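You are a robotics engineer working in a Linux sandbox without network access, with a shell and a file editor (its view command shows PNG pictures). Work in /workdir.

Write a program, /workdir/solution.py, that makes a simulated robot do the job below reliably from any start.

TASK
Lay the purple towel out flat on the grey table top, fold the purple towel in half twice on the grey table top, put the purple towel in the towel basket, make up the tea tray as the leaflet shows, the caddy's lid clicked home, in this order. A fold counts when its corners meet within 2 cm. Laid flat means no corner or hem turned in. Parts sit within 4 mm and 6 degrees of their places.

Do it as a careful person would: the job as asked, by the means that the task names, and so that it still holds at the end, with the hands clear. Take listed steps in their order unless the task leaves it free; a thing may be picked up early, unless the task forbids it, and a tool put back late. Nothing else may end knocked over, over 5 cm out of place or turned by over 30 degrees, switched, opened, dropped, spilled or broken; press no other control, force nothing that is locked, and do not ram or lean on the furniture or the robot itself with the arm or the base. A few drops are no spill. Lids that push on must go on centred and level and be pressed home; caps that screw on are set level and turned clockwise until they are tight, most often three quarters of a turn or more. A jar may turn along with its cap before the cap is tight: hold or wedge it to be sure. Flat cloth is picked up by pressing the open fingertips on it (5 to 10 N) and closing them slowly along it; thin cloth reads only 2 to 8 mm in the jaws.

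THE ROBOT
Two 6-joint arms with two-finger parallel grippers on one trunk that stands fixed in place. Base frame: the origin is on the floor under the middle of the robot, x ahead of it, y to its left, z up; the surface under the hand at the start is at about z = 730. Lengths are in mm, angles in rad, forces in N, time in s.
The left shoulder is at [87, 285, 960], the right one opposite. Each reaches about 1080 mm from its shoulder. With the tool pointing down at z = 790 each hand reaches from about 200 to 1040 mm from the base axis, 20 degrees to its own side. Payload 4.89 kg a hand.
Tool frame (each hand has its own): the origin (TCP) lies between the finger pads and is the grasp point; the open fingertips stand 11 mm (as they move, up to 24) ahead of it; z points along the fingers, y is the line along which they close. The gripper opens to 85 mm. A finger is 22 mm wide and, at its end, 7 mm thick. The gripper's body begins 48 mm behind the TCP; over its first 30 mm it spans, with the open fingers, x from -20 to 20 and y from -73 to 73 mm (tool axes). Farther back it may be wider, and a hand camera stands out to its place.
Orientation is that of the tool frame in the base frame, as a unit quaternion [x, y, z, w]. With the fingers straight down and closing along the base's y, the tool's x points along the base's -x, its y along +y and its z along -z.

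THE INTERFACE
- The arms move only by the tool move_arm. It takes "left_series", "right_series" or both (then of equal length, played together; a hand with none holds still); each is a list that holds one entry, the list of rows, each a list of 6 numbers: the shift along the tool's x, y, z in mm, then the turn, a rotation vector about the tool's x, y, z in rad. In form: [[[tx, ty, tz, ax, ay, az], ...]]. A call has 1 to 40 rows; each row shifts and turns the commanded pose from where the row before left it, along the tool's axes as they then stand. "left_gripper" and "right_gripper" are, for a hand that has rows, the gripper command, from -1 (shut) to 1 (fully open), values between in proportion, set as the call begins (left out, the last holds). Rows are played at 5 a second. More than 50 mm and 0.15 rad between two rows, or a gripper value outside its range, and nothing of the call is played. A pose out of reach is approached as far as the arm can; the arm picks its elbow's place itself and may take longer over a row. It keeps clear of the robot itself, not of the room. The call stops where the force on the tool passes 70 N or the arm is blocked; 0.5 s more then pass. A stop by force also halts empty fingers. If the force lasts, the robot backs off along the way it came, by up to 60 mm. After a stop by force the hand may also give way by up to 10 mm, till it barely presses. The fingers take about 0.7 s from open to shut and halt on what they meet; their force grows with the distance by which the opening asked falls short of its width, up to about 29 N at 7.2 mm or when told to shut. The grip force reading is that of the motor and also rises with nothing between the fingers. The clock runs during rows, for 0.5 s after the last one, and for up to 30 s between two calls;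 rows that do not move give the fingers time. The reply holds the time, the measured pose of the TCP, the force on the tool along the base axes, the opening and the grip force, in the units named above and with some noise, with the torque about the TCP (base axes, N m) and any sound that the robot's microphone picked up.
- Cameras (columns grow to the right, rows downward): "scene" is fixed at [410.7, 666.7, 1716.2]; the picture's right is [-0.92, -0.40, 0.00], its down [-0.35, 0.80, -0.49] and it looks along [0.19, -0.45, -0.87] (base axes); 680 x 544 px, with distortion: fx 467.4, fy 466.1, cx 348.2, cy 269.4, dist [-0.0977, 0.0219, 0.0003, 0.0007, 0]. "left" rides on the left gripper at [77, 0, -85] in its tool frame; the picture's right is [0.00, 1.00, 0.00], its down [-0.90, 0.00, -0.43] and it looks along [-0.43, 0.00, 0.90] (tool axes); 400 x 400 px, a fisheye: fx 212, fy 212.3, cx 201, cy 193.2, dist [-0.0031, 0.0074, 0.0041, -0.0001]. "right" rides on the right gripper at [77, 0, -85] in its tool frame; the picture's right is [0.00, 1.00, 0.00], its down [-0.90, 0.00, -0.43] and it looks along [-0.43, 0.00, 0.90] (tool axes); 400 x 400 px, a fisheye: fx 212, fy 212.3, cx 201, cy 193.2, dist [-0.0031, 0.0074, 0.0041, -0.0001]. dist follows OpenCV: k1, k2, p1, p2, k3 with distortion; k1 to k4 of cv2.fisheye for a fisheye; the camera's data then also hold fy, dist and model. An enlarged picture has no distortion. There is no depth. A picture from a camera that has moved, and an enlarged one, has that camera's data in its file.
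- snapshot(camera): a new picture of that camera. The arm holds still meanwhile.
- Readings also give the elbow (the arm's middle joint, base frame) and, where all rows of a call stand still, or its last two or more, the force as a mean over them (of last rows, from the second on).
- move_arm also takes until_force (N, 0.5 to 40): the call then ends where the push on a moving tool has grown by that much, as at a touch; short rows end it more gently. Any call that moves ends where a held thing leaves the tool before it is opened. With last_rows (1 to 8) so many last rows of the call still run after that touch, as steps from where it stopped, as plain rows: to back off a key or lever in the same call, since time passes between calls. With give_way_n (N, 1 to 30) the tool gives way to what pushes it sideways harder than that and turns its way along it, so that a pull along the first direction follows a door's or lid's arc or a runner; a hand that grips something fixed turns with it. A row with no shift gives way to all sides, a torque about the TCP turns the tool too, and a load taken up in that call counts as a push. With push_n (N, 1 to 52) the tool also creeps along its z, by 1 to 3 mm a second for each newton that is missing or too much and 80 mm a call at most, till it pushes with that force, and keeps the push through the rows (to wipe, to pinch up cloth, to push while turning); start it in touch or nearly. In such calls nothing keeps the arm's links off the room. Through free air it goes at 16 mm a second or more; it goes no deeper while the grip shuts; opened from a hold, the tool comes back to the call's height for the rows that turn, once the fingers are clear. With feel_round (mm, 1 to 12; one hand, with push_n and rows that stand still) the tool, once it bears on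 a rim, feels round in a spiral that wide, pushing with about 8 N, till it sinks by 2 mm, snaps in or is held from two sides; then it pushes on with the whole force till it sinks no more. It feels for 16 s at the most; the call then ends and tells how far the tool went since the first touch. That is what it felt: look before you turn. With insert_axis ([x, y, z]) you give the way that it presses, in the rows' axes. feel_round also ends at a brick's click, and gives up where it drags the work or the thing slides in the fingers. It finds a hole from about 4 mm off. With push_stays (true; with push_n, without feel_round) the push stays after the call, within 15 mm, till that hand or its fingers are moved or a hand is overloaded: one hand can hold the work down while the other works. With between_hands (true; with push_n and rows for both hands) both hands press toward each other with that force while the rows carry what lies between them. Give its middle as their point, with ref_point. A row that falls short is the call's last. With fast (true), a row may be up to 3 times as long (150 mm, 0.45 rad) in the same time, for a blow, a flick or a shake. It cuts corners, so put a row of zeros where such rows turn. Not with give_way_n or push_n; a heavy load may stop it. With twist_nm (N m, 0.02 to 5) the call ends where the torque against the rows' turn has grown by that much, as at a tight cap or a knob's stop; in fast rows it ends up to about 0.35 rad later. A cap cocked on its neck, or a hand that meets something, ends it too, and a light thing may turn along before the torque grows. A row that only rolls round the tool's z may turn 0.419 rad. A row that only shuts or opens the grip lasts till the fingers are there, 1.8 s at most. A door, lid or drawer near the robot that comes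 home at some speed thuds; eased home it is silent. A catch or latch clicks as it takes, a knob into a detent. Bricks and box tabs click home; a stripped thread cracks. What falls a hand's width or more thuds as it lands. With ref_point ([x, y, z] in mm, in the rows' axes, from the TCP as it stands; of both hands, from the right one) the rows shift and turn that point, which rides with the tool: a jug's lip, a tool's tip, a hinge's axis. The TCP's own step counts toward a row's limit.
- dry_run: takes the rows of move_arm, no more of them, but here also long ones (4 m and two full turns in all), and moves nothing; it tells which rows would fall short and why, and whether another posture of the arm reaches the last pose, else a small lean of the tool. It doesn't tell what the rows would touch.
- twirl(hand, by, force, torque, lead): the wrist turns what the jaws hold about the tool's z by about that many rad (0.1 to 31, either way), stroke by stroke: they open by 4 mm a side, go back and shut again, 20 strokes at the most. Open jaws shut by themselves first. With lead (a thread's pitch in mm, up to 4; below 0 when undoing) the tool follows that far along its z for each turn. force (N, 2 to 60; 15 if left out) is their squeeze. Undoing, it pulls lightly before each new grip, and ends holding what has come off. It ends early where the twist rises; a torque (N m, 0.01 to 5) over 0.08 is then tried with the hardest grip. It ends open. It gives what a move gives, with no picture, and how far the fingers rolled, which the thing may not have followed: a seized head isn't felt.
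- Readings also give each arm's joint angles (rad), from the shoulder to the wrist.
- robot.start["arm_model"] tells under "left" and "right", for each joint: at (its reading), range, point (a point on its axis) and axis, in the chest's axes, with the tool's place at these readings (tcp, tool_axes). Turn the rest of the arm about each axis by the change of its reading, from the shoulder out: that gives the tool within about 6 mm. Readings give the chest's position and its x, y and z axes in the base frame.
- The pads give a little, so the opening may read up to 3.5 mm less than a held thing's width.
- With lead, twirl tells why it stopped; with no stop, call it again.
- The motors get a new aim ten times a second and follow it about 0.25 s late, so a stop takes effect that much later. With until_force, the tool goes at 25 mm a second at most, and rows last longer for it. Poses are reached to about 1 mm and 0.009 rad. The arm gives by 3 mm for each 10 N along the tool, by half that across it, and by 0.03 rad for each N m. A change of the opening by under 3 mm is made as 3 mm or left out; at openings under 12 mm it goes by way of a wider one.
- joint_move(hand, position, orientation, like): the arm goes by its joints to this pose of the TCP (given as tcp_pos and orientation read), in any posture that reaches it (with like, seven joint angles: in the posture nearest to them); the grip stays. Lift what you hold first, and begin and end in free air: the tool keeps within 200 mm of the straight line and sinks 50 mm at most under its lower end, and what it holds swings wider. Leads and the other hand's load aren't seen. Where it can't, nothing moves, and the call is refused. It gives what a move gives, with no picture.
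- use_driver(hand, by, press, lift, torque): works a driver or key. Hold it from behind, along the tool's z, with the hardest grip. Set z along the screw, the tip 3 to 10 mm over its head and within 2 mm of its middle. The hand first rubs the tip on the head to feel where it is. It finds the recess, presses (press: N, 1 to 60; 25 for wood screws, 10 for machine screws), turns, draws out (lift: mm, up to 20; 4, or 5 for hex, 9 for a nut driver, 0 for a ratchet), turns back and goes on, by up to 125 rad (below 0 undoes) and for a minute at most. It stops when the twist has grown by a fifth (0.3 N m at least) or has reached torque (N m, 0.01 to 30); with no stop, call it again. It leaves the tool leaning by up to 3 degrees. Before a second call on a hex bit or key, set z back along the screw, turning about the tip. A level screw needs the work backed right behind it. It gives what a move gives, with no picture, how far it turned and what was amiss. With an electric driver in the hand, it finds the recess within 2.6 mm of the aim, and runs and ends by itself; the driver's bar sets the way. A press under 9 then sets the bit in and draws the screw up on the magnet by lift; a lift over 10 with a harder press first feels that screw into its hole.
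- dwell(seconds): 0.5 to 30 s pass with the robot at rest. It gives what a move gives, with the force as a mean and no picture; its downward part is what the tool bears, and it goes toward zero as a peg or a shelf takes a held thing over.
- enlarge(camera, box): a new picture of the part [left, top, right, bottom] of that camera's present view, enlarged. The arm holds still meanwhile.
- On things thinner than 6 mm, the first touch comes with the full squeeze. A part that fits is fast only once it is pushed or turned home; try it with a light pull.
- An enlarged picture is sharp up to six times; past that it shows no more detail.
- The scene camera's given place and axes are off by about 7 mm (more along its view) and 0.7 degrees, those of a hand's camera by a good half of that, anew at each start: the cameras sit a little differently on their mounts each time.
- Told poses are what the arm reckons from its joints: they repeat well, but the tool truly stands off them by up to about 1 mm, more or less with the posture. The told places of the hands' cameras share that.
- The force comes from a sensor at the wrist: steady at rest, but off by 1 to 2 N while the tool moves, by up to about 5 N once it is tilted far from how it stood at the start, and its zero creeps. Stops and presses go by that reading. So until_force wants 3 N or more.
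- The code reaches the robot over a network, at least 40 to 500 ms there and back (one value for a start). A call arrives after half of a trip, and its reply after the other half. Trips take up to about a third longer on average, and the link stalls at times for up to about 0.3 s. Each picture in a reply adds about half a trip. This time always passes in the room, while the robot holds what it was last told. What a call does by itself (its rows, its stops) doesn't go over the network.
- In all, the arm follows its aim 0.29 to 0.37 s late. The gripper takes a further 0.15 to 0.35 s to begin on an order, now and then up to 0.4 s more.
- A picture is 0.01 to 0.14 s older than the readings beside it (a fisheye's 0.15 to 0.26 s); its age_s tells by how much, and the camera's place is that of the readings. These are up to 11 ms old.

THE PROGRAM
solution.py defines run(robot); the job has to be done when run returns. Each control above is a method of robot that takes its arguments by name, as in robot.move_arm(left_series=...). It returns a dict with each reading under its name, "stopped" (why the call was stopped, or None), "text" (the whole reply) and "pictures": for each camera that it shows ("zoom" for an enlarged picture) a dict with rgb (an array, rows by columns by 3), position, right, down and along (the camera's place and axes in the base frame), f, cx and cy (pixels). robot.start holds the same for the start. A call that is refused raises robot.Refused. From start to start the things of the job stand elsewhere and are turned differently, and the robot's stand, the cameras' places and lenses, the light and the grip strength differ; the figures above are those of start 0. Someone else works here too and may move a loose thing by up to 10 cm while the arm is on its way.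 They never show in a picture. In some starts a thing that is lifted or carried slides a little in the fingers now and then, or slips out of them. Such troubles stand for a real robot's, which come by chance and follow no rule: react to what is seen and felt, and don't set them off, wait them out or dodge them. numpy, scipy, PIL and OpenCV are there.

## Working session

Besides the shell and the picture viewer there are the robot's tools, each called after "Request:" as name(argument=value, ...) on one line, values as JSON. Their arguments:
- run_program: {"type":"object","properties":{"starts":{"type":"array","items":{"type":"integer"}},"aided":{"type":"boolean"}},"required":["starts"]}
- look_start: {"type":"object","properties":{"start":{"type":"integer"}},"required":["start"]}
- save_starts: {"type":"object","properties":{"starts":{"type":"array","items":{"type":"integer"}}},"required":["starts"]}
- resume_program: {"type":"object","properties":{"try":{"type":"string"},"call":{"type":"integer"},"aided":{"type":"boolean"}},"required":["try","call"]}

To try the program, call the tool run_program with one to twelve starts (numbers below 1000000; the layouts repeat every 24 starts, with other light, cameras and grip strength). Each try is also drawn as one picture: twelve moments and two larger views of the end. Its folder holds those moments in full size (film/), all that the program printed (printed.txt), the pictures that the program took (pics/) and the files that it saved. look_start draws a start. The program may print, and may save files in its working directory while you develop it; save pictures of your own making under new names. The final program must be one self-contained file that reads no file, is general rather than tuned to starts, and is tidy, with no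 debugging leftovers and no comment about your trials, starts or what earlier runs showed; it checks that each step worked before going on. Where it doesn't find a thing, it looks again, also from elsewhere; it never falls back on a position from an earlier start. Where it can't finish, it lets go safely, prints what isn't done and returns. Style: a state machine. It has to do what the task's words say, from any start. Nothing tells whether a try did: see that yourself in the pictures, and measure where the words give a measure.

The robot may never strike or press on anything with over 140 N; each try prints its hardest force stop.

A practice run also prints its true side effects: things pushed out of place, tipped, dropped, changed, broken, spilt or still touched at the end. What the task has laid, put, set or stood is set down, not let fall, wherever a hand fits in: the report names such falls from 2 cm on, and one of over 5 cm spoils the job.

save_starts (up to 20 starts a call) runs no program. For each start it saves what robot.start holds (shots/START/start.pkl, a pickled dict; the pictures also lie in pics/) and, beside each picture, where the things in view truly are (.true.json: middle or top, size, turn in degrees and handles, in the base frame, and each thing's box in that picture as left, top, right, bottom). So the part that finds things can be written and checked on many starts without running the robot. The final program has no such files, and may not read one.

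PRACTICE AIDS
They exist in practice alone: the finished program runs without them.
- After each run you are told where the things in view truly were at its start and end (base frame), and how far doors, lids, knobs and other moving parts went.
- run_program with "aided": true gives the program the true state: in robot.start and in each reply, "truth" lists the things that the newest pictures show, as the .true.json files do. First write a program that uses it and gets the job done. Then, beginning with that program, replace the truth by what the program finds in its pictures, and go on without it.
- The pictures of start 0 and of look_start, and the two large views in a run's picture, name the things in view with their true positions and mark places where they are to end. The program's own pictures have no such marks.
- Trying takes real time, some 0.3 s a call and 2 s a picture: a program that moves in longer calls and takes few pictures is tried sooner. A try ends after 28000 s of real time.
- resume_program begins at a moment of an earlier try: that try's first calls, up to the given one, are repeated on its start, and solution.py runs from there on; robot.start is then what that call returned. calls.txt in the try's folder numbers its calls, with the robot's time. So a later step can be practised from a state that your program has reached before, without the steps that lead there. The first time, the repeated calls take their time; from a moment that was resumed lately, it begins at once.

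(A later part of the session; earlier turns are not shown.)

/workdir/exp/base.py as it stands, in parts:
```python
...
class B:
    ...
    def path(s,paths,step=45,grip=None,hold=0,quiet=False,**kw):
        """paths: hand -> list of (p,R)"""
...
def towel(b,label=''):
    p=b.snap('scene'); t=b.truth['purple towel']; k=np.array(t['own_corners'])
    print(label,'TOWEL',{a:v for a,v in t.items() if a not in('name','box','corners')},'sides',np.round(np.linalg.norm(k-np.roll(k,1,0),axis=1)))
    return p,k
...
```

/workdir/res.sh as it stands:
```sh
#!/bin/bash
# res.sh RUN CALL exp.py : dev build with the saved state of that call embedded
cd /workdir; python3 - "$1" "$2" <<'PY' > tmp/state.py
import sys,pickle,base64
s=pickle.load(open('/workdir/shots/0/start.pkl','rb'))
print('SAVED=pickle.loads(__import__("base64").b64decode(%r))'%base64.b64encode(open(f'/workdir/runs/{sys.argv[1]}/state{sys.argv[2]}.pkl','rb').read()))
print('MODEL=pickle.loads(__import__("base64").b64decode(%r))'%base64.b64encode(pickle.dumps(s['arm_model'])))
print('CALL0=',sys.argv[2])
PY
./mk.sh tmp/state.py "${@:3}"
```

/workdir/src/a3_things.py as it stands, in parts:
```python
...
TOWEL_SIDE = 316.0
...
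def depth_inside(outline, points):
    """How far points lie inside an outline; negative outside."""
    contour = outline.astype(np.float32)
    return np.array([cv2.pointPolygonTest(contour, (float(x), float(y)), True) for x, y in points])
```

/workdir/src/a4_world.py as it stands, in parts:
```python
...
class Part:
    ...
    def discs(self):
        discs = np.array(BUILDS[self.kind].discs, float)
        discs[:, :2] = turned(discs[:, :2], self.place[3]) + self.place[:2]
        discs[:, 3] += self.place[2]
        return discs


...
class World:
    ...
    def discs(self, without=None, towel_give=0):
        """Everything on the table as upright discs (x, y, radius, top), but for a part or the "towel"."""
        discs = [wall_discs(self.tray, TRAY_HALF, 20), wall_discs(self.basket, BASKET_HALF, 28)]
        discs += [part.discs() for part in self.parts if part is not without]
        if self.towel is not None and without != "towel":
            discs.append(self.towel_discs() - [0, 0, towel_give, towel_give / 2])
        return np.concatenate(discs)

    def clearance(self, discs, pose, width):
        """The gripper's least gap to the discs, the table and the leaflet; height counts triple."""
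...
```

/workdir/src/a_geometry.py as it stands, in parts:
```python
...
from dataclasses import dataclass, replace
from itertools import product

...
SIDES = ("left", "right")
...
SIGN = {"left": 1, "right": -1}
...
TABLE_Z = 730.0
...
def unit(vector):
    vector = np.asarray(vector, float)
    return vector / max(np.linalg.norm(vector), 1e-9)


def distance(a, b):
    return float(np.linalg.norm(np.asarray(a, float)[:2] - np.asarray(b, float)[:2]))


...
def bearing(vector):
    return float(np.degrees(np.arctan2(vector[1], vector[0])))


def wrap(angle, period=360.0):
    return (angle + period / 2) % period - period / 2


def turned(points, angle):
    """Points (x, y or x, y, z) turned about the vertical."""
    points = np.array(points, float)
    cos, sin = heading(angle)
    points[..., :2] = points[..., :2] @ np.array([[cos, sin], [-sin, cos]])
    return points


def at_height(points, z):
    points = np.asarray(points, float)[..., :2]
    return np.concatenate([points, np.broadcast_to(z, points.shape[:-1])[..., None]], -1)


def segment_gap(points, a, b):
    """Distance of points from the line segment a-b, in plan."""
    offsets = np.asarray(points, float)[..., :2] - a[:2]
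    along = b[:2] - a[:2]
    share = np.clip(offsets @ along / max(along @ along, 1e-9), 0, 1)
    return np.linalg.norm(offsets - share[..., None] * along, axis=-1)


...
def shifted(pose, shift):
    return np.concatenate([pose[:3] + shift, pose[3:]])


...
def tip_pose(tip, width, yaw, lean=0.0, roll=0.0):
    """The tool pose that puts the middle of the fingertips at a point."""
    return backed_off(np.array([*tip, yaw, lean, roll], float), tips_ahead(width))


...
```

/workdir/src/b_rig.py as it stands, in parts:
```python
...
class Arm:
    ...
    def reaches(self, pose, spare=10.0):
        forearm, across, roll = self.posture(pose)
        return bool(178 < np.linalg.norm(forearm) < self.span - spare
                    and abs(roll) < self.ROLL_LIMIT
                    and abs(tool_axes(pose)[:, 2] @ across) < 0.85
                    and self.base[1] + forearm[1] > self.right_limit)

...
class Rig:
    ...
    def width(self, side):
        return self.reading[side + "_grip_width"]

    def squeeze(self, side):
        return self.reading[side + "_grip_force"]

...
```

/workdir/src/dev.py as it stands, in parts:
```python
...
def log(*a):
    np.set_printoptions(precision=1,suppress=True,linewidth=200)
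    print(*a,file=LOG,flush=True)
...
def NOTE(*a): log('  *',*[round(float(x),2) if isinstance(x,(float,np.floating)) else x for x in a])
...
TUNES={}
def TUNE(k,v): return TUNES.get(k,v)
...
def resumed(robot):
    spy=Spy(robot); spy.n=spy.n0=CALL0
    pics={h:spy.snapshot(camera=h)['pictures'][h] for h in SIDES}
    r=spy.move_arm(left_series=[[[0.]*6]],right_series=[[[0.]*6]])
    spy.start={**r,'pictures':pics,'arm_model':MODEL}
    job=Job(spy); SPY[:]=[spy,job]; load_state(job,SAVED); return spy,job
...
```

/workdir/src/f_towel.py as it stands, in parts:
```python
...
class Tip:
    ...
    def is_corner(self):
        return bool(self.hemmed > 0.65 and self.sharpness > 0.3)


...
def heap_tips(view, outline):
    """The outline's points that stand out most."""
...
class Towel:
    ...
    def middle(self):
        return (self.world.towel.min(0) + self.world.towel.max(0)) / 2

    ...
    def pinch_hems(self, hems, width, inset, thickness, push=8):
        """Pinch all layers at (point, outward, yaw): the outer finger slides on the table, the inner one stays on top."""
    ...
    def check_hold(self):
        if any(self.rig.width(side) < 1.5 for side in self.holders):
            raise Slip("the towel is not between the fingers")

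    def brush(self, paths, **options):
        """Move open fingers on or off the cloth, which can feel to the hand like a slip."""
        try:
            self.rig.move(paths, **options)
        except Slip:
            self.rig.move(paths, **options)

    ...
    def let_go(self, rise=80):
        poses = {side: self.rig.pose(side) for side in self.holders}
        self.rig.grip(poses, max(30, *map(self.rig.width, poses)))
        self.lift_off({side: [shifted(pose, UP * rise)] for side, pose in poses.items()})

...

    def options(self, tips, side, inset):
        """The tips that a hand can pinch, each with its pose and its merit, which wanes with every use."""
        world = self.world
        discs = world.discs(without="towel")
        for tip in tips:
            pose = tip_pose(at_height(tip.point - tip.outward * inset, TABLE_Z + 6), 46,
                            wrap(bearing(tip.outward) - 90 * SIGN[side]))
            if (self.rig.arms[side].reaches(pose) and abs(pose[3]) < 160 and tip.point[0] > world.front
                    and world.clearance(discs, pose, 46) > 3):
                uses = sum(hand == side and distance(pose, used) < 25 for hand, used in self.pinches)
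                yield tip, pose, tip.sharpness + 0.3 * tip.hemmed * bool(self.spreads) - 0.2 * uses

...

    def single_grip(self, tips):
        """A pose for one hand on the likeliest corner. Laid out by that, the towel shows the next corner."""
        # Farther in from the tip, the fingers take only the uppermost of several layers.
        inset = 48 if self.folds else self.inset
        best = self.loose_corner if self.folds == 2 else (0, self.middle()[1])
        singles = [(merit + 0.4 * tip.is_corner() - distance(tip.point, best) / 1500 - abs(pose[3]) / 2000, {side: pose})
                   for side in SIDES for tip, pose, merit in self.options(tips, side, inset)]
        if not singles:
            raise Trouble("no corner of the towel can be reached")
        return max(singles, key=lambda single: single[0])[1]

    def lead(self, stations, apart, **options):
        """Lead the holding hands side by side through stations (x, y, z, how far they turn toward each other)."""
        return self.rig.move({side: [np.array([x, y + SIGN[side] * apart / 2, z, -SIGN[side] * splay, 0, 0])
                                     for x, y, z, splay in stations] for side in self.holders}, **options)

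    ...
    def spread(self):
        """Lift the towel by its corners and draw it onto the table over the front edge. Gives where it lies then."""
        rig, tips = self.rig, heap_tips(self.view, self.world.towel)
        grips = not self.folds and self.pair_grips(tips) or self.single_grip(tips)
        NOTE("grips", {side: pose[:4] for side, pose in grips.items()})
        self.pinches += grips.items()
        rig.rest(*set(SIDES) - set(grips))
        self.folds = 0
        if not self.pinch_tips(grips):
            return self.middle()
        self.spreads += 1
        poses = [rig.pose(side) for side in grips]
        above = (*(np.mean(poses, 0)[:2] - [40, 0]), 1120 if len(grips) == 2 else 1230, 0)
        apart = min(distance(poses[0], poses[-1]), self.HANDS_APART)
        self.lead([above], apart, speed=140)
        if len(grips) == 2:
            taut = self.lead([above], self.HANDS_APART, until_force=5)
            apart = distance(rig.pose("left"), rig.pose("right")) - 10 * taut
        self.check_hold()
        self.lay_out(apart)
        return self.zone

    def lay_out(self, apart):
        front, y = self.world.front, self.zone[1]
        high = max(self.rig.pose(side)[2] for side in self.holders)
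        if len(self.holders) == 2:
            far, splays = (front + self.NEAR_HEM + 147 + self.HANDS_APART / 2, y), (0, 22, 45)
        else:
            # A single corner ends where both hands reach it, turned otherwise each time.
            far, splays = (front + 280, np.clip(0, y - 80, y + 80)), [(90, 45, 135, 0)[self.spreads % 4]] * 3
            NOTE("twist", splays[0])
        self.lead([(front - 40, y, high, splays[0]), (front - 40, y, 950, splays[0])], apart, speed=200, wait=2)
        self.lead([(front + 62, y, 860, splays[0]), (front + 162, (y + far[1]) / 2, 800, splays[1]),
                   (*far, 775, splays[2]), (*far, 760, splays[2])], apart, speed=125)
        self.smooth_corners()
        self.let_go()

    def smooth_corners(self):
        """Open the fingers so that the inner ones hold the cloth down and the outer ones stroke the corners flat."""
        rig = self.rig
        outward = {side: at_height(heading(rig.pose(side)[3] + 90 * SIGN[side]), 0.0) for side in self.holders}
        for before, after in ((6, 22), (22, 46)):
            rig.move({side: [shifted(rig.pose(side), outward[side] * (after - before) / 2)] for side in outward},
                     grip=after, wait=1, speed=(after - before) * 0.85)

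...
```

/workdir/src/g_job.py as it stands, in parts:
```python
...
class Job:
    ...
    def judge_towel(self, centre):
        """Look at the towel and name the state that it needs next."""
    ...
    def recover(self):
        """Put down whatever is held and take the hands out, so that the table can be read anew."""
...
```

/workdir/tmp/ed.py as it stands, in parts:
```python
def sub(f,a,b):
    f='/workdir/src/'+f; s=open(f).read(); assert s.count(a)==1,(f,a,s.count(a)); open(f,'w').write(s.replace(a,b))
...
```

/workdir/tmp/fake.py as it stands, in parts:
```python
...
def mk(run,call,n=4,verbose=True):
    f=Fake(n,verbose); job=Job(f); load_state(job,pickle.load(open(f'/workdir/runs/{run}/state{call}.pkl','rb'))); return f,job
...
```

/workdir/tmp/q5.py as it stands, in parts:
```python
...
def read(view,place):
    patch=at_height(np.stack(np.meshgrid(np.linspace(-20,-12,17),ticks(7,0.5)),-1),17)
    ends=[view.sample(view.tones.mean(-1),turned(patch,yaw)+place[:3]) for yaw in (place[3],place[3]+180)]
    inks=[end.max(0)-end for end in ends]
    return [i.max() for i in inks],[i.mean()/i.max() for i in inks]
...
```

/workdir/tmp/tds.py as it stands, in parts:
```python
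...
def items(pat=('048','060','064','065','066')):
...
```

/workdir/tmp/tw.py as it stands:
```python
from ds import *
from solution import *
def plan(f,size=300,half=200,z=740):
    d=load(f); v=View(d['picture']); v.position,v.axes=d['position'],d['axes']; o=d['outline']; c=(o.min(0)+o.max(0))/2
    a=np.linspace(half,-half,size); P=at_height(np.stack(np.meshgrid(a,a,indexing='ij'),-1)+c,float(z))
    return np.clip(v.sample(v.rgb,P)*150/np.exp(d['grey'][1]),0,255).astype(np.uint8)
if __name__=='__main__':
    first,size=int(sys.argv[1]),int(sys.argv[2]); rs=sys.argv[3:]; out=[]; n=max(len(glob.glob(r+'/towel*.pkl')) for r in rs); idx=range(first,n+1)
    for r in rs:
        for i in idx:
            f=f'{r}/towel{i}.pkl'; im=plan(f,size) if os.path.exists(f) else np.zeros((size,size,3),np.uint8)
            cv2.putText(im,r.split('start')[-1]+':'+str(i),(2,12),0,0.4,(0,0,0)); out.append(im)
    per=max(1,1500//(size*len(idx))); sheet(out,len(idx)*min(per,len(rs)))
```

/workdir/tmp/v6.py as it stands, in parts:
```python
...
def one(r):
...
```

View /workdir/tmp/a.png

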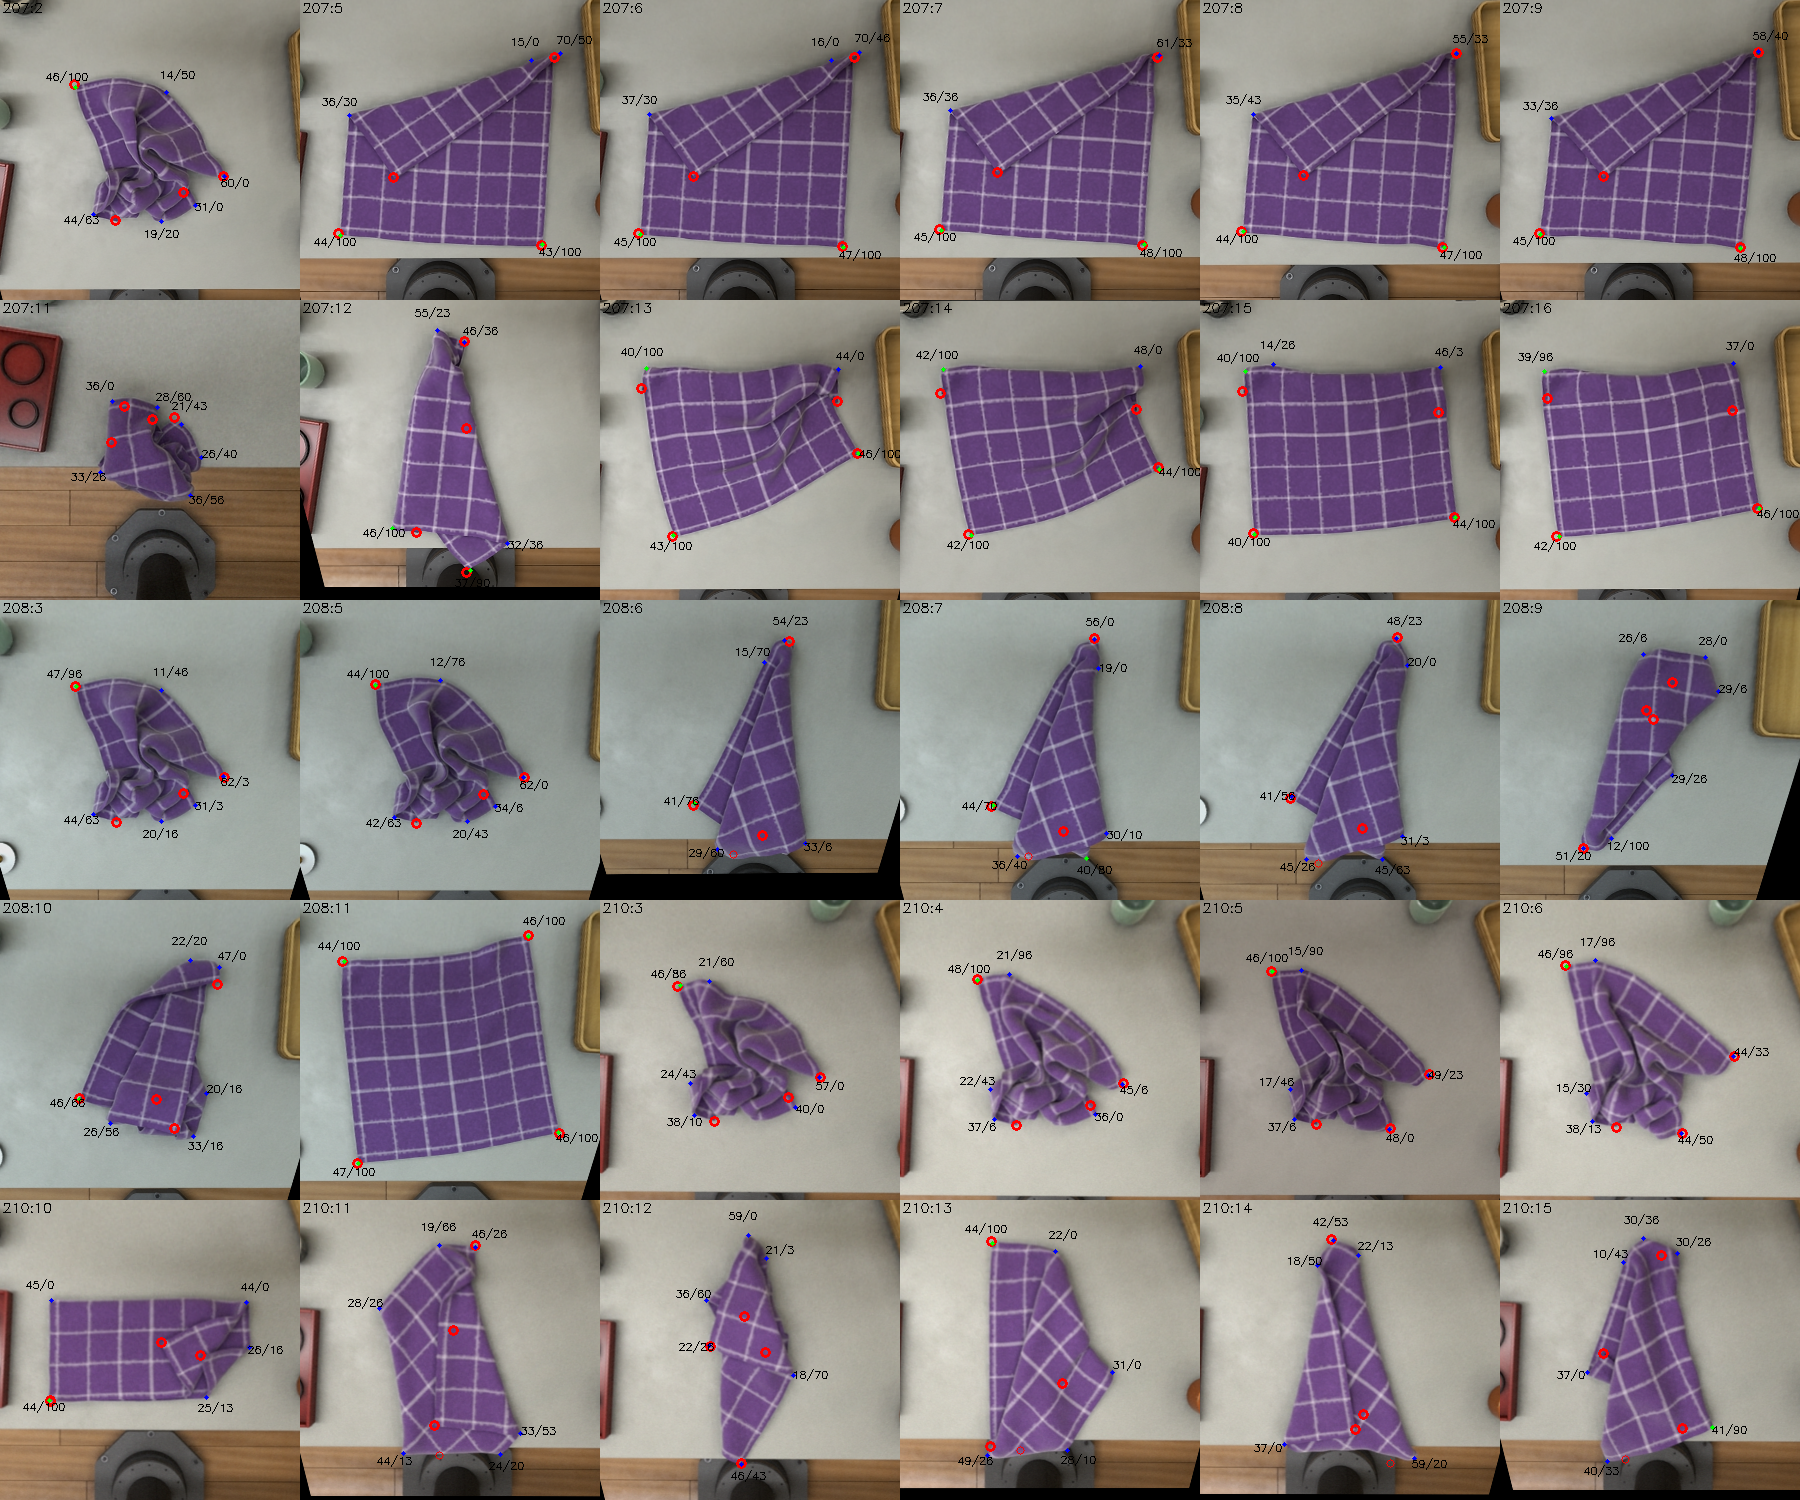

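```bash
cd /workdir; cat tmp/ed.py; python3 - <<'E'
import sys; sys.path.insert(0,'tmp')
from ed import *
f='src/f_towel.py'
s=open(f).read()
a=s.index('    def options(self, tips, side, inset):'); b=s.index('    def single_grip(')
s=s[:a]+'''    def can_pinch(self, side, point, yaw):
        pose = tip_pose(at_height(point, TABLE_Z + 6), 46, wrap(yaw))
        return (self.rig.arms[side].reaches(pose) and abs(pose[3]) < 175 and point[0] > self.world.front + 12
                and self.world.clearance(self.world.discs(without="towel"), pose, 46) > 3)

    def side_by_side(self, left, right):
        """Whether the hands can work at two points at once, each clear of the other's forearm."""
        bases = [self.rig.arms[side].base for side in SIDES]
        return (unit(left[:2] - right[:2])[1] > -0.35
                and min(segment_gap(right, bases[0], left), segment_gap(left, bases[1], right)) > 140)

    def uses(self, side, point):
        return sum(hand == side and distance(point, used) < 25 for hand, used in self.pinches)

    def hem_grips(self, tips):
        """Where both hands can pinch a hem that lies free from corner to corner, if there is one."""
        outline, choices = self.world.towel, []
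        for a, b in permutations([tip.point for tip in tips if tip.is_corner()], 2):
            across = unit(a - b)
            outward = turned(across, 90) * np.sign((a - outline.mean(0)) @ turned(across, 90))
            hems = {side: (min(outline, key=lambda point: distance(point, corner - across * SIGN[side] * 20 + outward * 5)),
                           outward, bearing(across) - 90 - 90 * SIGN[side]) for side, corner in zip(SIDES, (a, b))}
            if (290 < distance(a, b) < 328 and np.abs(depth_inside(outline, np.linspace(a, b, 12))).max() < 30
                    and self.side_by_side(a, b)
                    and all(self.can_pinch(side, point - outward * 14, yaw) for side, (point, _, yaw) in hems.items())):
                choices.append((across[1] - 0.3 * outward[0] * TUNE("near", 1), hems))
        return max(choices, key=lambda choice: choice[0], default=(0, None))[1]

    def options(self, tips, side, inset):
        """The tips that a hand can pinch, each with its pose and its merit, which wanes with every use."""
        for tip in tips:
            point, yaw = tip.point - tip.outward * inset, wrap(bearing(tip.outward) - 90 * SIGN[side])
            if self.can_pinch(side, point, yaw):
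                yield (tip, tip_pose(at_height(point, TABLE_Z + 6), 46, yaw),
                       tip.sharpness + 0.3 * tip.hemmed * bool(self.spreads) - 0.2 * self.uses(side, point))

    def pair_grips(self, tips):
        """Poses for both hands on the tips that most likely are neighbouring corners, if there are such."""
        pairs = []
        for (a, left, left_merit), (b, right, right_merit) in product(*(self.options(tips, side, self.inset)
                                                                        for side in SIDES)):
            across = unit(left[:2] - right[:2])
            # Unless the bulk lies on the robot's side of the pair, laying it out turns the held hem over.
            overturns = (self.world.towel.mean(0) - right[:2]) @ turned(across, 90) < -25
            if self.spreads:
                likely = self.side_by_side(left, right) and distance(a.point, b.point) < 385
            else:
                likely = left[1] - right[1] > 130 and distance(left, right) < TOWEL_SIDE - 15
            merit = left_merit + right_merit + distance(left, right) / 1500 + 0.4 * (across[1] - overturns)
            if likely and merit > 0.6:
                pairs.append((merit, {"left": left, "right": right}))
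        return max(pairs, key=lambda pair: pair[0], default=(0, None))[1]

'''+s[b:]
s=s.replace('''        rig, tips = self.rig, heap_tips(self.view, self.world.towel)
        grips =''','''        rig, tips = self.rig, heap_tips(self.view, self.world.towel)
        hems = not self.folds and self.hem_grips(tips)
        if hems:
            return self.spread_by_hem(hems)
        grips =''')
s=s.replace('''    def lay_out(self, apart):
        front, y''','''    def spread_by_hem(self, hems):
        rig = self.rig
        NOTE("hem grips", {side: (point, yaw) for side, (point, _, yaw) in hems.items()})
        self.pinch_hems(hems, 40, 34, 4)
        NOTE("pinched", [(rig.width(side), rig.squeeze(side)) for side in hems])
        self.spreads += 1
        left, right = map(rig.pose, SIDES)
        apart = distance(left, right) - TUNE("slack", 4)
        self.lead([(*((left + right)[:2] / 2 + [TUNE("ahead", 60), 0]), 1120, 90)], apart, speed=140)
        self.check_hold()
        front, y = self.world.front, self.zone[1]
        self.lead([(front - 40, y, 1120, 90), (front - 40, y, 950, 90)], apart, speed=200, wait=2)
        far = front + self.NEAR_HEM + TUNE("far", 280)
        self.lead([(front + 62, y, 860, 90), (front + 162, y, 800, 90), (far - 20, y, 775, 90), (far, y, 762, 90)], apart, speed=125)
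        self.smooth_corners()
        if TUNE("hem_iron", 0):
            self.brush({side: [shifted(rig.pose(side), (TUNE("hem_iron", 0), 0, 0))] for side in SIDES}, speed=40)
        self.let_go()
        return self.zone

    def lay_out(self, apart):
        front, y''')
open(f,'w').write(s)
sub('src/a_geometry.py','from itertools import product','from itertools import permutations, product')
E
cat > exp/h1.py <<'E'
def run(robot):
    TUNES.update(only='towel')
    spy,job=resumed(robot); T=job.towel; T.spreads=1
    job.judge_towel(T.middle())
    for V in (dict(),dict(near=-1),dict(near=1,hem_iron=25),dict(near=-1)):
        TUNES.update(V); log('VARIANT',V)
        try: log(job.spread())
        except Trouble as e: log('TROUBLE',e); job.recover(); job.judge_towel(T.middle())
E
./res.sh 067_start211 163 exp/h1.py; cd tmp; cat > smoke3.py <<'E'
from fake import *
from tds import items
for it in items(('067',)):
    if it['ok']: continue
    run=it['f'].split('/')[3]
    calls=[int(l.split()[3]) for l in open(f'/workdir/runs/{run}/log.txt') if l.startswith('=== spread')]
    f,job=mk(run,calls[0],4,False); f.r['left_grip_force']=f.r['right_grip_force']=25; T=job.towel; T.view=it['v']; job.world.towel=it['o']; T.spreads=it['n']; T.folds=it['folds']; print(it['name'],end=' '); solution.NOTE=lambda *a: print(*a) if 'grips' in a[0] else None; T.spread()
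E
python3 smoke3.py 2>&1 | sed 's/array//g; s/  */ /g' | cut -c1-130
```

```text
def sub(f,a,b):
    f='/workdir/src/'+f; s=open(f).read(); assert s.count(a)==1,(f,a,s.count(a)); open(f,'w').write(s.replace(a,b))
def between(f,a,b,new):
    f='/workdir/src/'+f; s=open(f).read(); assert s.count(a)==1,(f,a,s.count(a)); i=s.index(a); j=s.index(b,i); open(f,'w').write(s[:i]+new+s[j:])
206:4 Traceback (most recent call last):
 File "/workdir/tmp/smoke3.py", line 7, in <module>
 f,job=mk(run,calls[0],4,False); f.r['left_grip_force']=f.r['right_grip_force']=25; T=job.towel; T.view=it['v']; job.world.towel=i
 ~~~~~~~~^^
 File "/workdir/solution.py", line 1912, in spread
 hems = not self.folds and self.hem_grips(tips)
 ~~~~~~~~~~~~~~^^^^^^
 File "/workdir/solution.py", line 1836, in hem_grips
 for a, b in permutations([tip.point for tip in tips if tip.is_corner()], 2):
 ^^^^^^^^^^^^
NameError: name 'permutations' is not definedTraceback (most recent call last):
  File "<stdin>", line 90, in <module>
  File "/workdir/tmp/ed.py", line 2, in sub
    f='/workdir/src/'+f; s=open(f).read(); assert s.count(a)==1,(f,a,s.count(a)); open(f,'w').write(s.replace(a,b))
                           ~~~~^^^
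FileNotFoundError: [Errno 2] No such file or directory: '/workdir/src/src/a_geometry.py'
```

```bash
cd /workdir; sed -i 's/^from itertools import product/from itertools import permutations, product/' src/a_geometry.py; ./res.sh 067_start211 163 exp/h1.py; cd tmp; python3 smoke3.py 2>&1 | sed 's/array//g; s/  */ /g' | cut -c1-130
```

```text
206:4 grips {'left': ([785.3, 106.4, 756.5, -35.7]), 'right': ([674.2, -83.1, 756.5, -38.5])}
206:5 grips {'left': ([789. , 91. , 756.5, -47. ]), 'right': ([666.8, -80.1, 756.5, -9.5])}
206:6 hem grips {'left': (([523.5, 174. ]), -88.64253415546938), 'right': (([ 529.5, -102. ]), 91.35746584453062)}
206:7 hem grips {'left': (([515.2, 181.5]), -88.62954898220039), 'right': (([525.8, -94.5]), 91.37045101779961)}
206:8 hem grips {'left': (([523.5, 156. ]), -85.91438322002512), 'right': (([ 543. , -118.5]), 94.08561677997488)}
206:9 grips {'left': ([512.9, 101.9, 756.5, 9.7]), 'right': ([771.7, -20.8, 756.5, 72.7])}
206:10 grips {'left': ([522. , 110.7, 756.5, 6.6]), 'right': ([784.1, -1.7, 756.5, 55.3])}
206:11 grips {'left': ([647.4, 68.4, 756.5, 18.9]), 'right': ([787.2, -17. , 756.5, 97.8])}
206:13 grips {'left': ([644.1, 74.3, 756.5, 23. ]), 'right': ([783.6, -9.1, 756.5, 95.1])}
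206:14 grips {'left': ([637.4, 86. , 756.5, 21.2]), 'right': ([782.2, 1.9, 756.5, 97.5])}
206:15 grips {'left': ([ 789.2, -10.7, 756.5, -120.7]), 'right': ([513.4, -54.7, 756.5, -17.8])}
206:16 grips {'left': ([531.3, 55.7, 756.5, 97.2]), 'right': ([803.5, 27.5, 756.5, 88.8])}
207:2 grips {'left': ([736.2, 55.2, 756.5, -26.3]), 'right': ([ 624.1, -133.4, 756.5, -37.6])}
207:5 hem grips {'left': (([465. , 103.2]), -92.71340944503334), 'right': (([ 448.5, -174.2]), 87.28659055496666)}
207:6 hem grips {'left': (([465. , 103.2]), -93.50902658861656), 'right': (([ 447. , -174.2]), 86.49097341138344)}
207:7 hem grips {'left': (([471.8, 95.8]), -94.04720191512217), 'right': (([ 450.8, -181.8]), 85.95279808487783)}
207:8 hem grips {'left': (([479.2, 84.5]), -94.3569750058463), 'right': (([ 458.2, -190. ]), 85.6430249941537)}
207:9 hem grips {'left': (([472.5, 91.2]), -94.10509851316257), 'right': (([ 456. , -181.8]), 85.89490148683743)}
207:11 grips {'right': ([506.4, 51.8, 756.5, 28.9])}
207:12 grips {'left': ([476.1, 53.3, 756.5, 31.5]), 'right': ([748.1, -6.4, 756.5, 116. ])}
207:13 hem grips {'left': (([518., 41.]), -65.98244542054691), 'right': (([ 632. , -209.5]), 114.01755457945309)}
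207:14 hem grips {'left': (([522.5, 50. ]), -70.69699972733245), 'right': (([ 615.5, -209.5]), 109.30300027266755)}
207:15 hem grips {'left': (([521., 80.]), -85.37186246226764), 'right': (([ 543.5, -194.5]), 94.62813753773236)}
207:16 hem grips {'left': (([513.5, 62. ]), -82.10030838573476), 'right': (([ 552.5, -211. ]), 97.89969161426524)}
208:3 grips {'left': ([837.4, 157.5, 756.5, -32.2]), 'right': ([725.6, -30.5, 756.5, -36.3])}
208:5 grips {'left': ([839.1, 158.6, 756.5, -33.6]), 'right': ([726.8, -32.9, 756.5, -41.8])}
208:6 grips {'left': ([591.2, 101.1, 756.5, 5.9]), 'right': ([818.3, -7.5, 756.5, 75.5])}
208:7 grips {'left': ([593.7, 111.5, 756.5, 13.3]), 'right': ([824.1, -10.4, 756.5, 63. ])}
208:8 grips {'left': ([608.9, 116.4, 756.5, 10.4]), 'right': ([827.6, -13.4, 756.5, 68.3])}
208:9 grips {'left': ([576. , 91.2, 756.5, 42.2]), 'right': ([837.5, -64.7, 756.5, 54. ])}
208:10 grips {'left': ([682.4, 130.6, 756.5, 26.1]), 'right': ([865.6, -42.2, 756.5, 28.5])}
208:11 hem grips {'left': (([561.5, 161.5]), -81.29504289360106), 'right': (([ 603.5, -111.5]), 98.70495710639894)}
209:2 grips {'left': ([787.5, 172.4, 756.5, -26.3]), 'right': ([670. , -17.5, 756.5, -31.2])}
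209:3 hem grips {'left': (([541.5, 169. ]), -25.067463438060486), 'right': (([789., 61.]), 154.93253656193951)}
210:3 grips {'left': ([741.6, 85.6, 756.5, -31.7]), 'right': ([629.8, -93. , 756.5, -45.5])}
210:4 grips {'left': ([758.2, 90.7, 756.5, -27.7]), 'right': ([621.2, -91.2, 756.5, -33.9])}
210:5 grips {'left': ([763.2, 101.3, 756.5, -42.4]), 'right': ([624.3, -97.1, 756.5, -12.3])}
210:6 grips {'left': ([776.7, 106.2, 756.5, -36.1]), 'right': ([ 649.1, -107.8, 756.5, 4.3])}
210:10 grips {'left': ([508.8, 117.5, 756.5, 41.5])}
210:11 grips {'left': ([ 728.3, -10.7, 756.5, -141.4]), 'right': ([456.1, -75.6, 756.5, -5.7])}
210:12 grips {'left': ([675.9, 43.8, 756.5, -9.2])}
210:13 grips {'left': ([719.9, 54.3, 756.5, -45.6]), 'right': ([531.1, -91.3, 756.5, 14.2])}
210:14 grips {'left': ([728.5, 2.4, 756.5, -74.3])}
210:15 grips {'left': ([722.1, 15.8, 756.5, -77.4]), 'right': ([461.1, -62.2, 756.5, -20.5])}
210:16 grips {'left': ([452.2, 39.2, 756.5, 20.8]), 'right': ([724.4, -9.1, 756.5, 71.1])}
211:2 grips {'left': ([821. , 231.1, 756.5, -24.3]), 'right': ([744.1, 22.5, 756.5, -8.5])}
211:3 hem grips {'left': (([561.5, 185.5]), -89.45948981286934), 'right': (([566. , -93.5]), 90.54051018713066)}
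211:4 grips {'right': ([841.3, -0.8, 756.5, 63.3])}
211:5 grips {'right': ([846.7, 0.2, 756.5, 38.9])}
211:6 grips {'left': ([566. , 84.5, 756.5, 3.3]), 'right': ([852. , -27.6, 756.5, 93.5])}
211:7 grips {'left': ([597.3, 75.7, 756.5, -7. ]), 'right': ([839.3, 5. , 756.5, 104.4])}
211:8 grips {'left': ([597.3, 102.2, 756.5, -17.2]), 'right': ([830.1, 2.2, 756.5, 77.4])}
211:9 grips {'left': ([862.2, 20.9, 756.5, -37.5]), 'right': ([591.8, -32.1, 756.5, -55. ])}
212:2 grips {'left': ([761.3, 237.8, 756.5, -34.4]), 'right': ([657.1, 41.4, 756.5, -42.7])}
213:5 grips {'left': ([781.8, 101.5, 756.5, -65.7]), 'right': ([652.9, -64.4, 756.5, -45.1])}
213:6 grips {'left': ([513.4, 107.2, 756.5, 13.2]), 'right': ([772.4, -3.3, 756.5, 108.6])}
213:7 grips {'left': ([767.9, 17.1, 756.5, -62.8]), 'right': ([502.4, -25.2, 756.5, -42. ])}
213:8 grips {'left': ([656.5, 108. , 756.5, -2.2]), 'right': ([718.3, -95.5, 756.5, 41.3])}
213:9 grips {'left': ([572.5, 77.5, 756.5, -15.6]), 'right': ([772.1, -8.6, 756.5, 107.1])}
213:10 grips {'left': ([784.8, 7. , 756.5, -81.1]), 'right': ([511.4, -32.1, 756.5, -57.6])}
213:11 grips {'left': ([775.6, 11.4, 756.5, -85.9]), 'right': ([507.3, -36.2, 756.5, -66. ])}
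213:12 grips {'left': ([505. , 72.5, 756.5, 62.4]), 'right': ([785.6, 5. , 756.5, 106.7])}
213:13 grips {'left': ([552. , 74. , 756.5, 22.6]), 'right': ([769. , -21.5, 756.5, 105.7])}
214:4 grips {'left': ([850.2, 232.1, 756.5, -40.8]), 'right': ([715.2, 67. , 756.5, -42.2])}
214:5 hem grips {'left': (([595.5, 155. ]), -26.68879996848446), 'right': (([838.5, 39.5]), 153.31120003151554)}
214:6 hem grips {'left': (([550.5, 227. ]), -86.47438480282554), 'right': (([565.5, -49. ]), 93.52561519717446)}
214:7 grips {'left': ([ 828.5, 6.3, 756.5, -133.1]), 'right': ([566.2, -33.2, 756.5, -33.1])}
214:8 grips {'left': ([842.7, 242. , 756.5, -36.2]), 'right': ([839.4, -27.1, 756.5, 32.8])}
214:9 grips {'left': ([853.4, 55.3, 756.5, -44.1]), 'right': ([628. , 3. , 756.5, -37.9])}
214:10 grips {'left': ([597.9, 156.3, 756.5, 8.6]), 'right': ([816.6, 22.4, 756.5, 63.9])}
214:11 grips {'left': ([603.8, 160. , 756.5, 8.3]), 'right': ([815.6, 28.3, 756.5, 69.5])}
214:12 grips {'left': ([693.9, 263.8, 756.5, 33.6]), 'right': ([846.2, -19.1, 756.5, 23.4])}
215:2 grips {'left': ([836.7, 206.6, 756.5, -26.9]), 'right': ([723.1, 20.6, 756.5, -32.7])}
215:3 hem grips {'left': (([552. , 264.5]), -85.93368122519402), 'right': (([568.5, -11.5]), 94.06631877480598)}
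216:2 grips {'left': ([737.7, 208.9, 756.5, -29.5]), 'right': ([630.7, 12.6, 756.5, -35.9])}
```

Request:
resume_program(try="067_start211", call=163, aided=true)

```text
start 211: the program ran to its end; ended at 647 s after 78 calls; force stops 0; side effects: none; picture: runs/068_start211/film.png
truly, at the start (base frame, mm): purple towel middle [734.0, 128.0, 750.0], its own corners [[633.0, 157.0, 733.0], [696.0, 59.0, 733.0], [738.0, -3.0, 733.0], [831.0, 257.0, 738.0]], 37% lying open; grey table top top [908.0, 70.0, 730.0], turned -90.0 degrees; chaki basket top [807.0, -300.0, 734.0], turned -64.0 degrees; lacquer tea tray middle [684.0, 488.0, 740.0], turned 86.0 degrees; clay teapot middle [968.0, 476.0, 762.0], turned -114.0 degrees; tea strainer middle [859.0, 313.0, 749.0], turned -28.0 degrees; clay teapot lid middle [956.0, 302.0, 744.0], turned -11.0 degrees; copper caddy middle [555.0, -107.0, 762.0], turned 114.0 degrees; inner caddy lid middle [660.0, -81.0, 739.0], turned -42.0 degrees; celadon cup middle [918.0, -48.0, 758.0], turned 13.0 degrees; celadon cup middle [910.0, 158.0, 758.0], turned -70.0 degrees; wrapped sweet middle [826.0, -54.0, 738.0], turned 38.0 degrees; outer caddy lid middle [602.0, -312.0, 745.0], turned 128.0 degrees; towel basket middle [807.0, -300.0, 744.0], turned -64.0 degrees
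truly, at the end (base frame, mm): purple towel middle [675.0, 21.0, 744.0], its own corners [[551.0, -37.0, 759.0], [688.0, 57.0, 732.0], [676.0, 10.0, 738.0], [851.0, 20.0, 736.0]], 35% lying open; grey table top top [908.0, 70.0, 730.0], turned -90.0 degrees; chaki basket top [807.0, -300.0, 734.0], turned -64.0 degrees; lacquer tea tray middle [684.0, 488.0, 740.0], turned 86.0 degrees; clay teapot middle [968.0, 476.0, 762.0], turned -114.0 degrees; tea strainer middle [843.0, 342.0, 749.0], turned -38.0 degrees; clay teapot lid middle [956.0, 302.0, 744.0], turned -11.0 degrees; copper caddy middle [685.0, 300.0, 762.0], turned 143.0 degrees; inner caddy lid middle [585.0, 300.0, 739.0], turned -10.0 degrees; celadon cup middle [605.0, -199.0, 758.0], turned 14.0 degrees; celadon cup middle [845.0, 441.0, 758.0], turned -40.0 degrees; wrapped sweet middle [985.0, -159.0, 738.0], turned 38.0 degrees; outer caddy lid middle [602.0, -312.0, 745.0], turned 128.0 degrees; leaflet middle [1146.0, 161.0, 863.0], turned -91.0 degrees
```

```bash
cd /workdir; cat > tmp/tl.sh <<'E'
for d in "$@"; do echo "--- $d"; grep -v "^   #" /workdir/runs/$d/log.txt | grep -E "TOWEL|pinched|grips|twist|tightened|TROUBLE|VARIANT|=== (stow|rec|fold)|SKIP|UNDO|UNEXP|FORCED|SCRAM|Error" | sed -e 's/np.float64//g; s/array//g; s/, 73[0-9]\]/]/g; s/  */ /g; s/\(\.[0-9]\)[0-9]*/\1/g' | cut -c1-150; done
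E
bash tmp/tl.sh 068_start211; grep "^   #" runs/068_start211/log.txt | head -50 | cut -c1-170; cat tmp/tw1.py; ls runs/068_start211
```

```text
--- 068_start211
TOWEL folds 0 BAD spread 439 [[565, 205], [569, -112], [862, -85], [877, 201]] 0.9 745.0
VARIANT {}
 * hem grips {'left': (([563., 184.]), -88.9), 'right': (([566., -95.]), 91.0)}
 * tightened [(6.5, 4.0)] [(4.3, 28.7)]
 * pinched [(4.3, 28.7), (4.3, 28.9)]
TOWEL folds 0 ok spread 443 [[883, 205, 742], [889, -108], [575, -112], [573, 202]] 1.0 742.0
VARIANT {'near': -1}
 * hem grips {'left': (([887. , 185.5]), -89.4), 'right': (([890., -92.]), 90.5)}
 * pinched [(3.5, 28.7), (4.1, 28.4)]
TOWEL folds 0 ok spread 445 [[879, 198], [882, -116], [568, -120], [565, 194]] 1.0 740.0
VARIANT {'near': 1, 'hem_iron': 25}
 * hem grips {'left': (([560. , 176.5]), -89.1), 'right': (([ 564.5, -102.5]), 90.8)}
 * pinched [(3.5, 28.4), (6.5, 11.7)]
TOWEL folds 0 ok spread 448 [[590, 201], [595, -117], [910, -112], [903, 200, 742]] 1.0 742.0
VARIANT {'near': -1}
 * hem grips {'left': (([903.5, 182.5]), -88.9), 'right': (([911., -95.]), 91.0)}
 * tightened [(6.8, 7.1), (4.9, 6.1)] [(5.1, 29.1), (4.9, 5.3)]
 * tightened [(4.9, 5.3)] [(4.9, 5.2)]
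 * pinched [(5.1, 29.2), (4.9, 5.2)]
TROUBLE stopped in row 13 (right hand): the held thing left the tool; the commanded pose is now the measured one
 * twist 45
TOWEL folds 0 BAD spread 305 [[551, -37, 759], [688, 57], [676, 10], [851, 20]] 0.3 775.0
   #164 snapshot {'camera': 'left'}
   #165 snapshot {'camera': 'right'}
   #166 437.7 l [783.1, 47.0, 1073.5, 0.5, -1.1, 0.0] F[0.2, 0.4, -0.4] w85.3 g0.0 j18   
   #166 437.7 r [372.5, -381.1, 1018.8, 0.5, 0.5, -0.2] F[0.5, 0.2, 0.4] w45.9 g0.0 j-19   
   #167 440.0 l [767.5, 44.6, 1073.5, -0.1, -1.1, -0.0] F[0.1, 0.1, -0.6] w85.3 g0.0 j18   
   #168 enlarge {'camera': 'left', 'box': [96, 12, 306, 222]}
   #169 445.1 l [575.7, 184.0, 823.5, -88.9, -0.0, 4.8] F[-0.2, -0.1, -0.4] w40.0 g0.0 j-78   
   #169 445.1 r [578.7, -95.3, 824.1, 90.7, 0.2, -4.9] F[-0.3, -0.1, 0.9] w40.0 g0.1 j-71   
   #170 446.8 l [575.7, 183.5, 758.4, -88.9, -0.1, 4.9] F[0.1, 0.1, -0.4] w40.0 g0.1 j-78   
   #170 446.8 r [578.1, -95.4, 758.6, 90.7, 0.2, -4.9] F[0.0, 0.3, 0.5] w40.0 g0.1 j-71   
   #171 448.6 l [576.2, 184.2, 754.2, -88.9, -0.1, 4.7] F[-1.2, 1.0, 7.9] w40.5 g0.4 j-78 {'push_n': 8}  
   #171 448.6 r [578.5, -95.3, 754.1, 90.7, 0.1, -4.8] F[-2.1, -0.3, 7.4] w40.8 g1.2 j-71 {'push_n': 8}  
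   #172 450.6 l [580.3, 183.6, 755.4, -89.0, -0.1, 6.3] F[-5.7, -1.0, 8.4] w27.3 g2.2 j-78 {'push_n': 8}  
   #172 450.6 r [583.3, -95.0, 755.6, 90.6, 0.3, -6.6] F[-4.6, 0.3, 8.6] w25.7 g1.6 j-71 {'push_n': 8}  
   #173 452.5 l [585.0, 184.2, 756.0, -89.0, -0.1, 10.1] F[-4.1, -1.5, 5.6] w14.3 g1.3 j-78 {'push_n': 8}  
   #173 452.5 r [587.7, -94.8, 755.8, 90.7, 0.1, -9.9] F[-2.9, -1.0, 5.8] w14.0 g0.4 j-70 {'push_n': 8}  
   #174 454.9 l [584.8, 184.2, 755.6, -88.9, -0.1, 20.2] F[-4.5, 1.9, 5.4] w6.5 g4.0 j-77 {'push_n': 8}  
   #174 454.9 r [586.6, -95.0, 754.9, 91.0, -0.1, -20.3] F[-3.4, -1.2, 7.0] w4.3 g28.5 j-70 {'push_n': 8}  
   #175 457.3 l [584.9, 184.3, 755.0, -88.9, -0.1, 20.7] F[-1.8, 0.9, 7.5] w5.1 g8.3 j-77 {'push_n': 8}  
   #176 459.2 l [584.6, 184.3, 754.9, -88.9, 0.0, 20.5] F[-3.7, -0.6, 5.7] w4.3 g28.7 j-77 {'push_n': 8}  
   #177 463.2 l [646.8, 181.6, 1117.3, -89.9, 0.0, 0.0] F[0.0, 0.0, -0.9] w4.1 g28.8 j-80   
   #177 463.2 r [646.9, -95.0, 1117.3, 90.0, 0.4, 0.1] F[-0.4, 0.4, 0.0] w4.3 g29.0 j-73   
   #178 466.5 l [506.2, 182.9, 947.4, -89.9, 0.0, 0.0] F[0.1, 0.4, -0.4] w4.1 g28.5 j-77   
   #178 466.5 r [506.2, -92.5, 947.2, 90.0, 0.4, -0.1] F[-0.2, 0.6, 0.3] w4.3 g28.8 j-68   
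   #179 471.2 l [859.5, 183.0, 759.8, -90.0, 0.0, 0.0] F[-0.3, 0.5, 0.7] w4.3 g28.9 j-83   
   #179 471.2 r [860.3, -92.7, 760.2, 90.0, 0.4, -0.1] F[0.0, 0.6, 1.1] w4.3 g28.6 j-77   
   #180 473.3 l [867.3, 183.0, 757.4, -89.9, -0.1, -0.1] F[-0.7, -0.4, 1.5] w22.4 g0.2 j-83   
   #180 473.3 r [869.9, -93.2, 758.3, 90.0, 0.4, 0.1] F[-0.8, 0.5, 1.0] w22.4 g0.2 j-77   
   #181 475.4 l [879.2, 183.2, 755.2, -89.9, -0.1, -0.1] F[-0.2, -0.1, 0.7] w46.4 g0.1 j-83   
   #181 475.4 r [882.6, -94.0, 755.7, 90.0, 0.4, 0.1] F[-1.0, 0.2, 1.8] w46.4 g0.2 j-77   
   #182 477.1 l [879.2, 183.2, 755.0, -89.9, -0.1, -0.1] F[-0.2, -0.4, 0.9] w46.4 g0.2 j-83   
   #182 477.1 r [882.7, -94.0, 755.6, 90.0, 0.4, 0.1] F[-0.7, 0.4, 1.6] w46.4 g0.8 j-77   
   #183 479.1 l [879.6, 182.9, 831.3, -89.9, -0.1, -0.1] F[-0.1, 0.3, -0.7] w46.4 g0.1 j-83   
   #183 479.1 r [883.2, -94.9, 832.6, 90.0, 0.4, 0.1] F[-0.5, 0.3, -0.2] w46.4 g0.0 j-77   
   #184 483.8 r [370.0, -380.9, 1015.9, -0.3, -0.0, 0.3] F[-0.2, 0.7, 0.2] w46.4 g0.0 j-18   
   #185 488.3 l [783.2, 45.9, 1070.2, 0.0, -1.3, -0.1] F[0.3, 0.4, -0.5] w85.3 g0.1 j18   
   #186 enlarge {'camera': 'left', 'box': [96, 12, 306, 222]}
   #187 493.7 l [875.6, 185.1, 820.8, -89.6, -0.0, -5.0] F[0.3, -0.1, 0.0] w40.5 g0.0 j-83   
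   #187 493.7 r [876.7, -90.3, 824.2, 90.6, 0.0, 4.9] F[-0.1, 0.4, 0.8] w40.5 g0.1 j-78   
   #188 495.4 l [875.1, 185.3, 754.9, -89.4, -0.0, -5.0] F[0.4, 0.3, 0.2] w40.5 g0.0 j-83   
   #188 495.4 r [877.2, -90.5, 758.3, 90.6, 0.0, 4.9] F[-0.1, 0.3, 1.3] w40.5 g0.1 j-78   
   #189 497.5 l [875.5, 185.5, 753.8, -89.4, -0.0, -4.5] F[-0.2, 1.3, 8.5] w40.8 g1.3 j-83 {'push_n': 8}  
   #189 497.5 r [876.9, -90.5, 754.0, 90.6, 0.0, 4.5] F[-0.2, 0.4, 7.4] w40.5 g0.3 j-78 {'push_n': 8}  
   #190 499.6 l [870.8, 185.6, 755.5, -89.4, -0.1, -6.4] F[3.3, 0.6, 8.0] w26.5 g1.2 j-83 {'push_n': 8}  
   #190 499.6 r [873.1, -90.8, 755.5, 90.5, -0.1, 6.2] F[4.1, 0.3, 8.7] w27.3 g2.2 j-78 {'push_n': 8}  
   #191 501.6 l [867.3, 185.1, 755.8, -89.3, 0.0, -10.0] F[4.7, 0.3, 9.1] w14.3 g3.3 j-83 {'push_n': 8}  
   #191 501.6 r [868.2, -90.6, 755.4, 90.7, -0.1, 9.7] F[2.9, 0.3, 6.9] w13.5 g1.1 j-78 {'push_n': 8}  
   #192 504.2 l [864.6, 185.2, 755.4, -89.3, -0.0, -17.5] F[-0.1, 1.8, 7.8] w3.5 g28.7 j-83 {'push_n': 8}  
   #192 504.2 r [864.3, -90.3, 755.6, 90.8, -0.3, 10.6] F[1.8, 0.6, 8.9] w4.1 g28.4 j-78 {'push_n': 8}  
   #193 508.1 l [842.9, 190.7, 1115.5, -90.3, 1.8, -0.3] F[-2.6, -33.4, -0.6] w2.7 g29.0 j-84   
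from tw import *
r=sys.argv[1]; size=int(sys.argv[2]); idx=[int(x) for x in sys.argv[3:]]
out=[]
for i in idx:
    im=plan(f'{r}/towel{i}.pkl',size); cv2.putText(im,str(i),(2,12),0,0.4,(0,0,0)); out.append(im)
sheet(out,max(1,1500//size))
calls.txt
film
film.png
log.txt
pics
printed.txt
solution.py
towel1.pkl
towel2.pkl
towel3.pkl
towel4.pkl
towel5.pkl
```

```bash
cd /workdir/tmp; python3 tw1.py ../runs/068_start211 400 1 2 3 4 5
```

```text
(no output)
```

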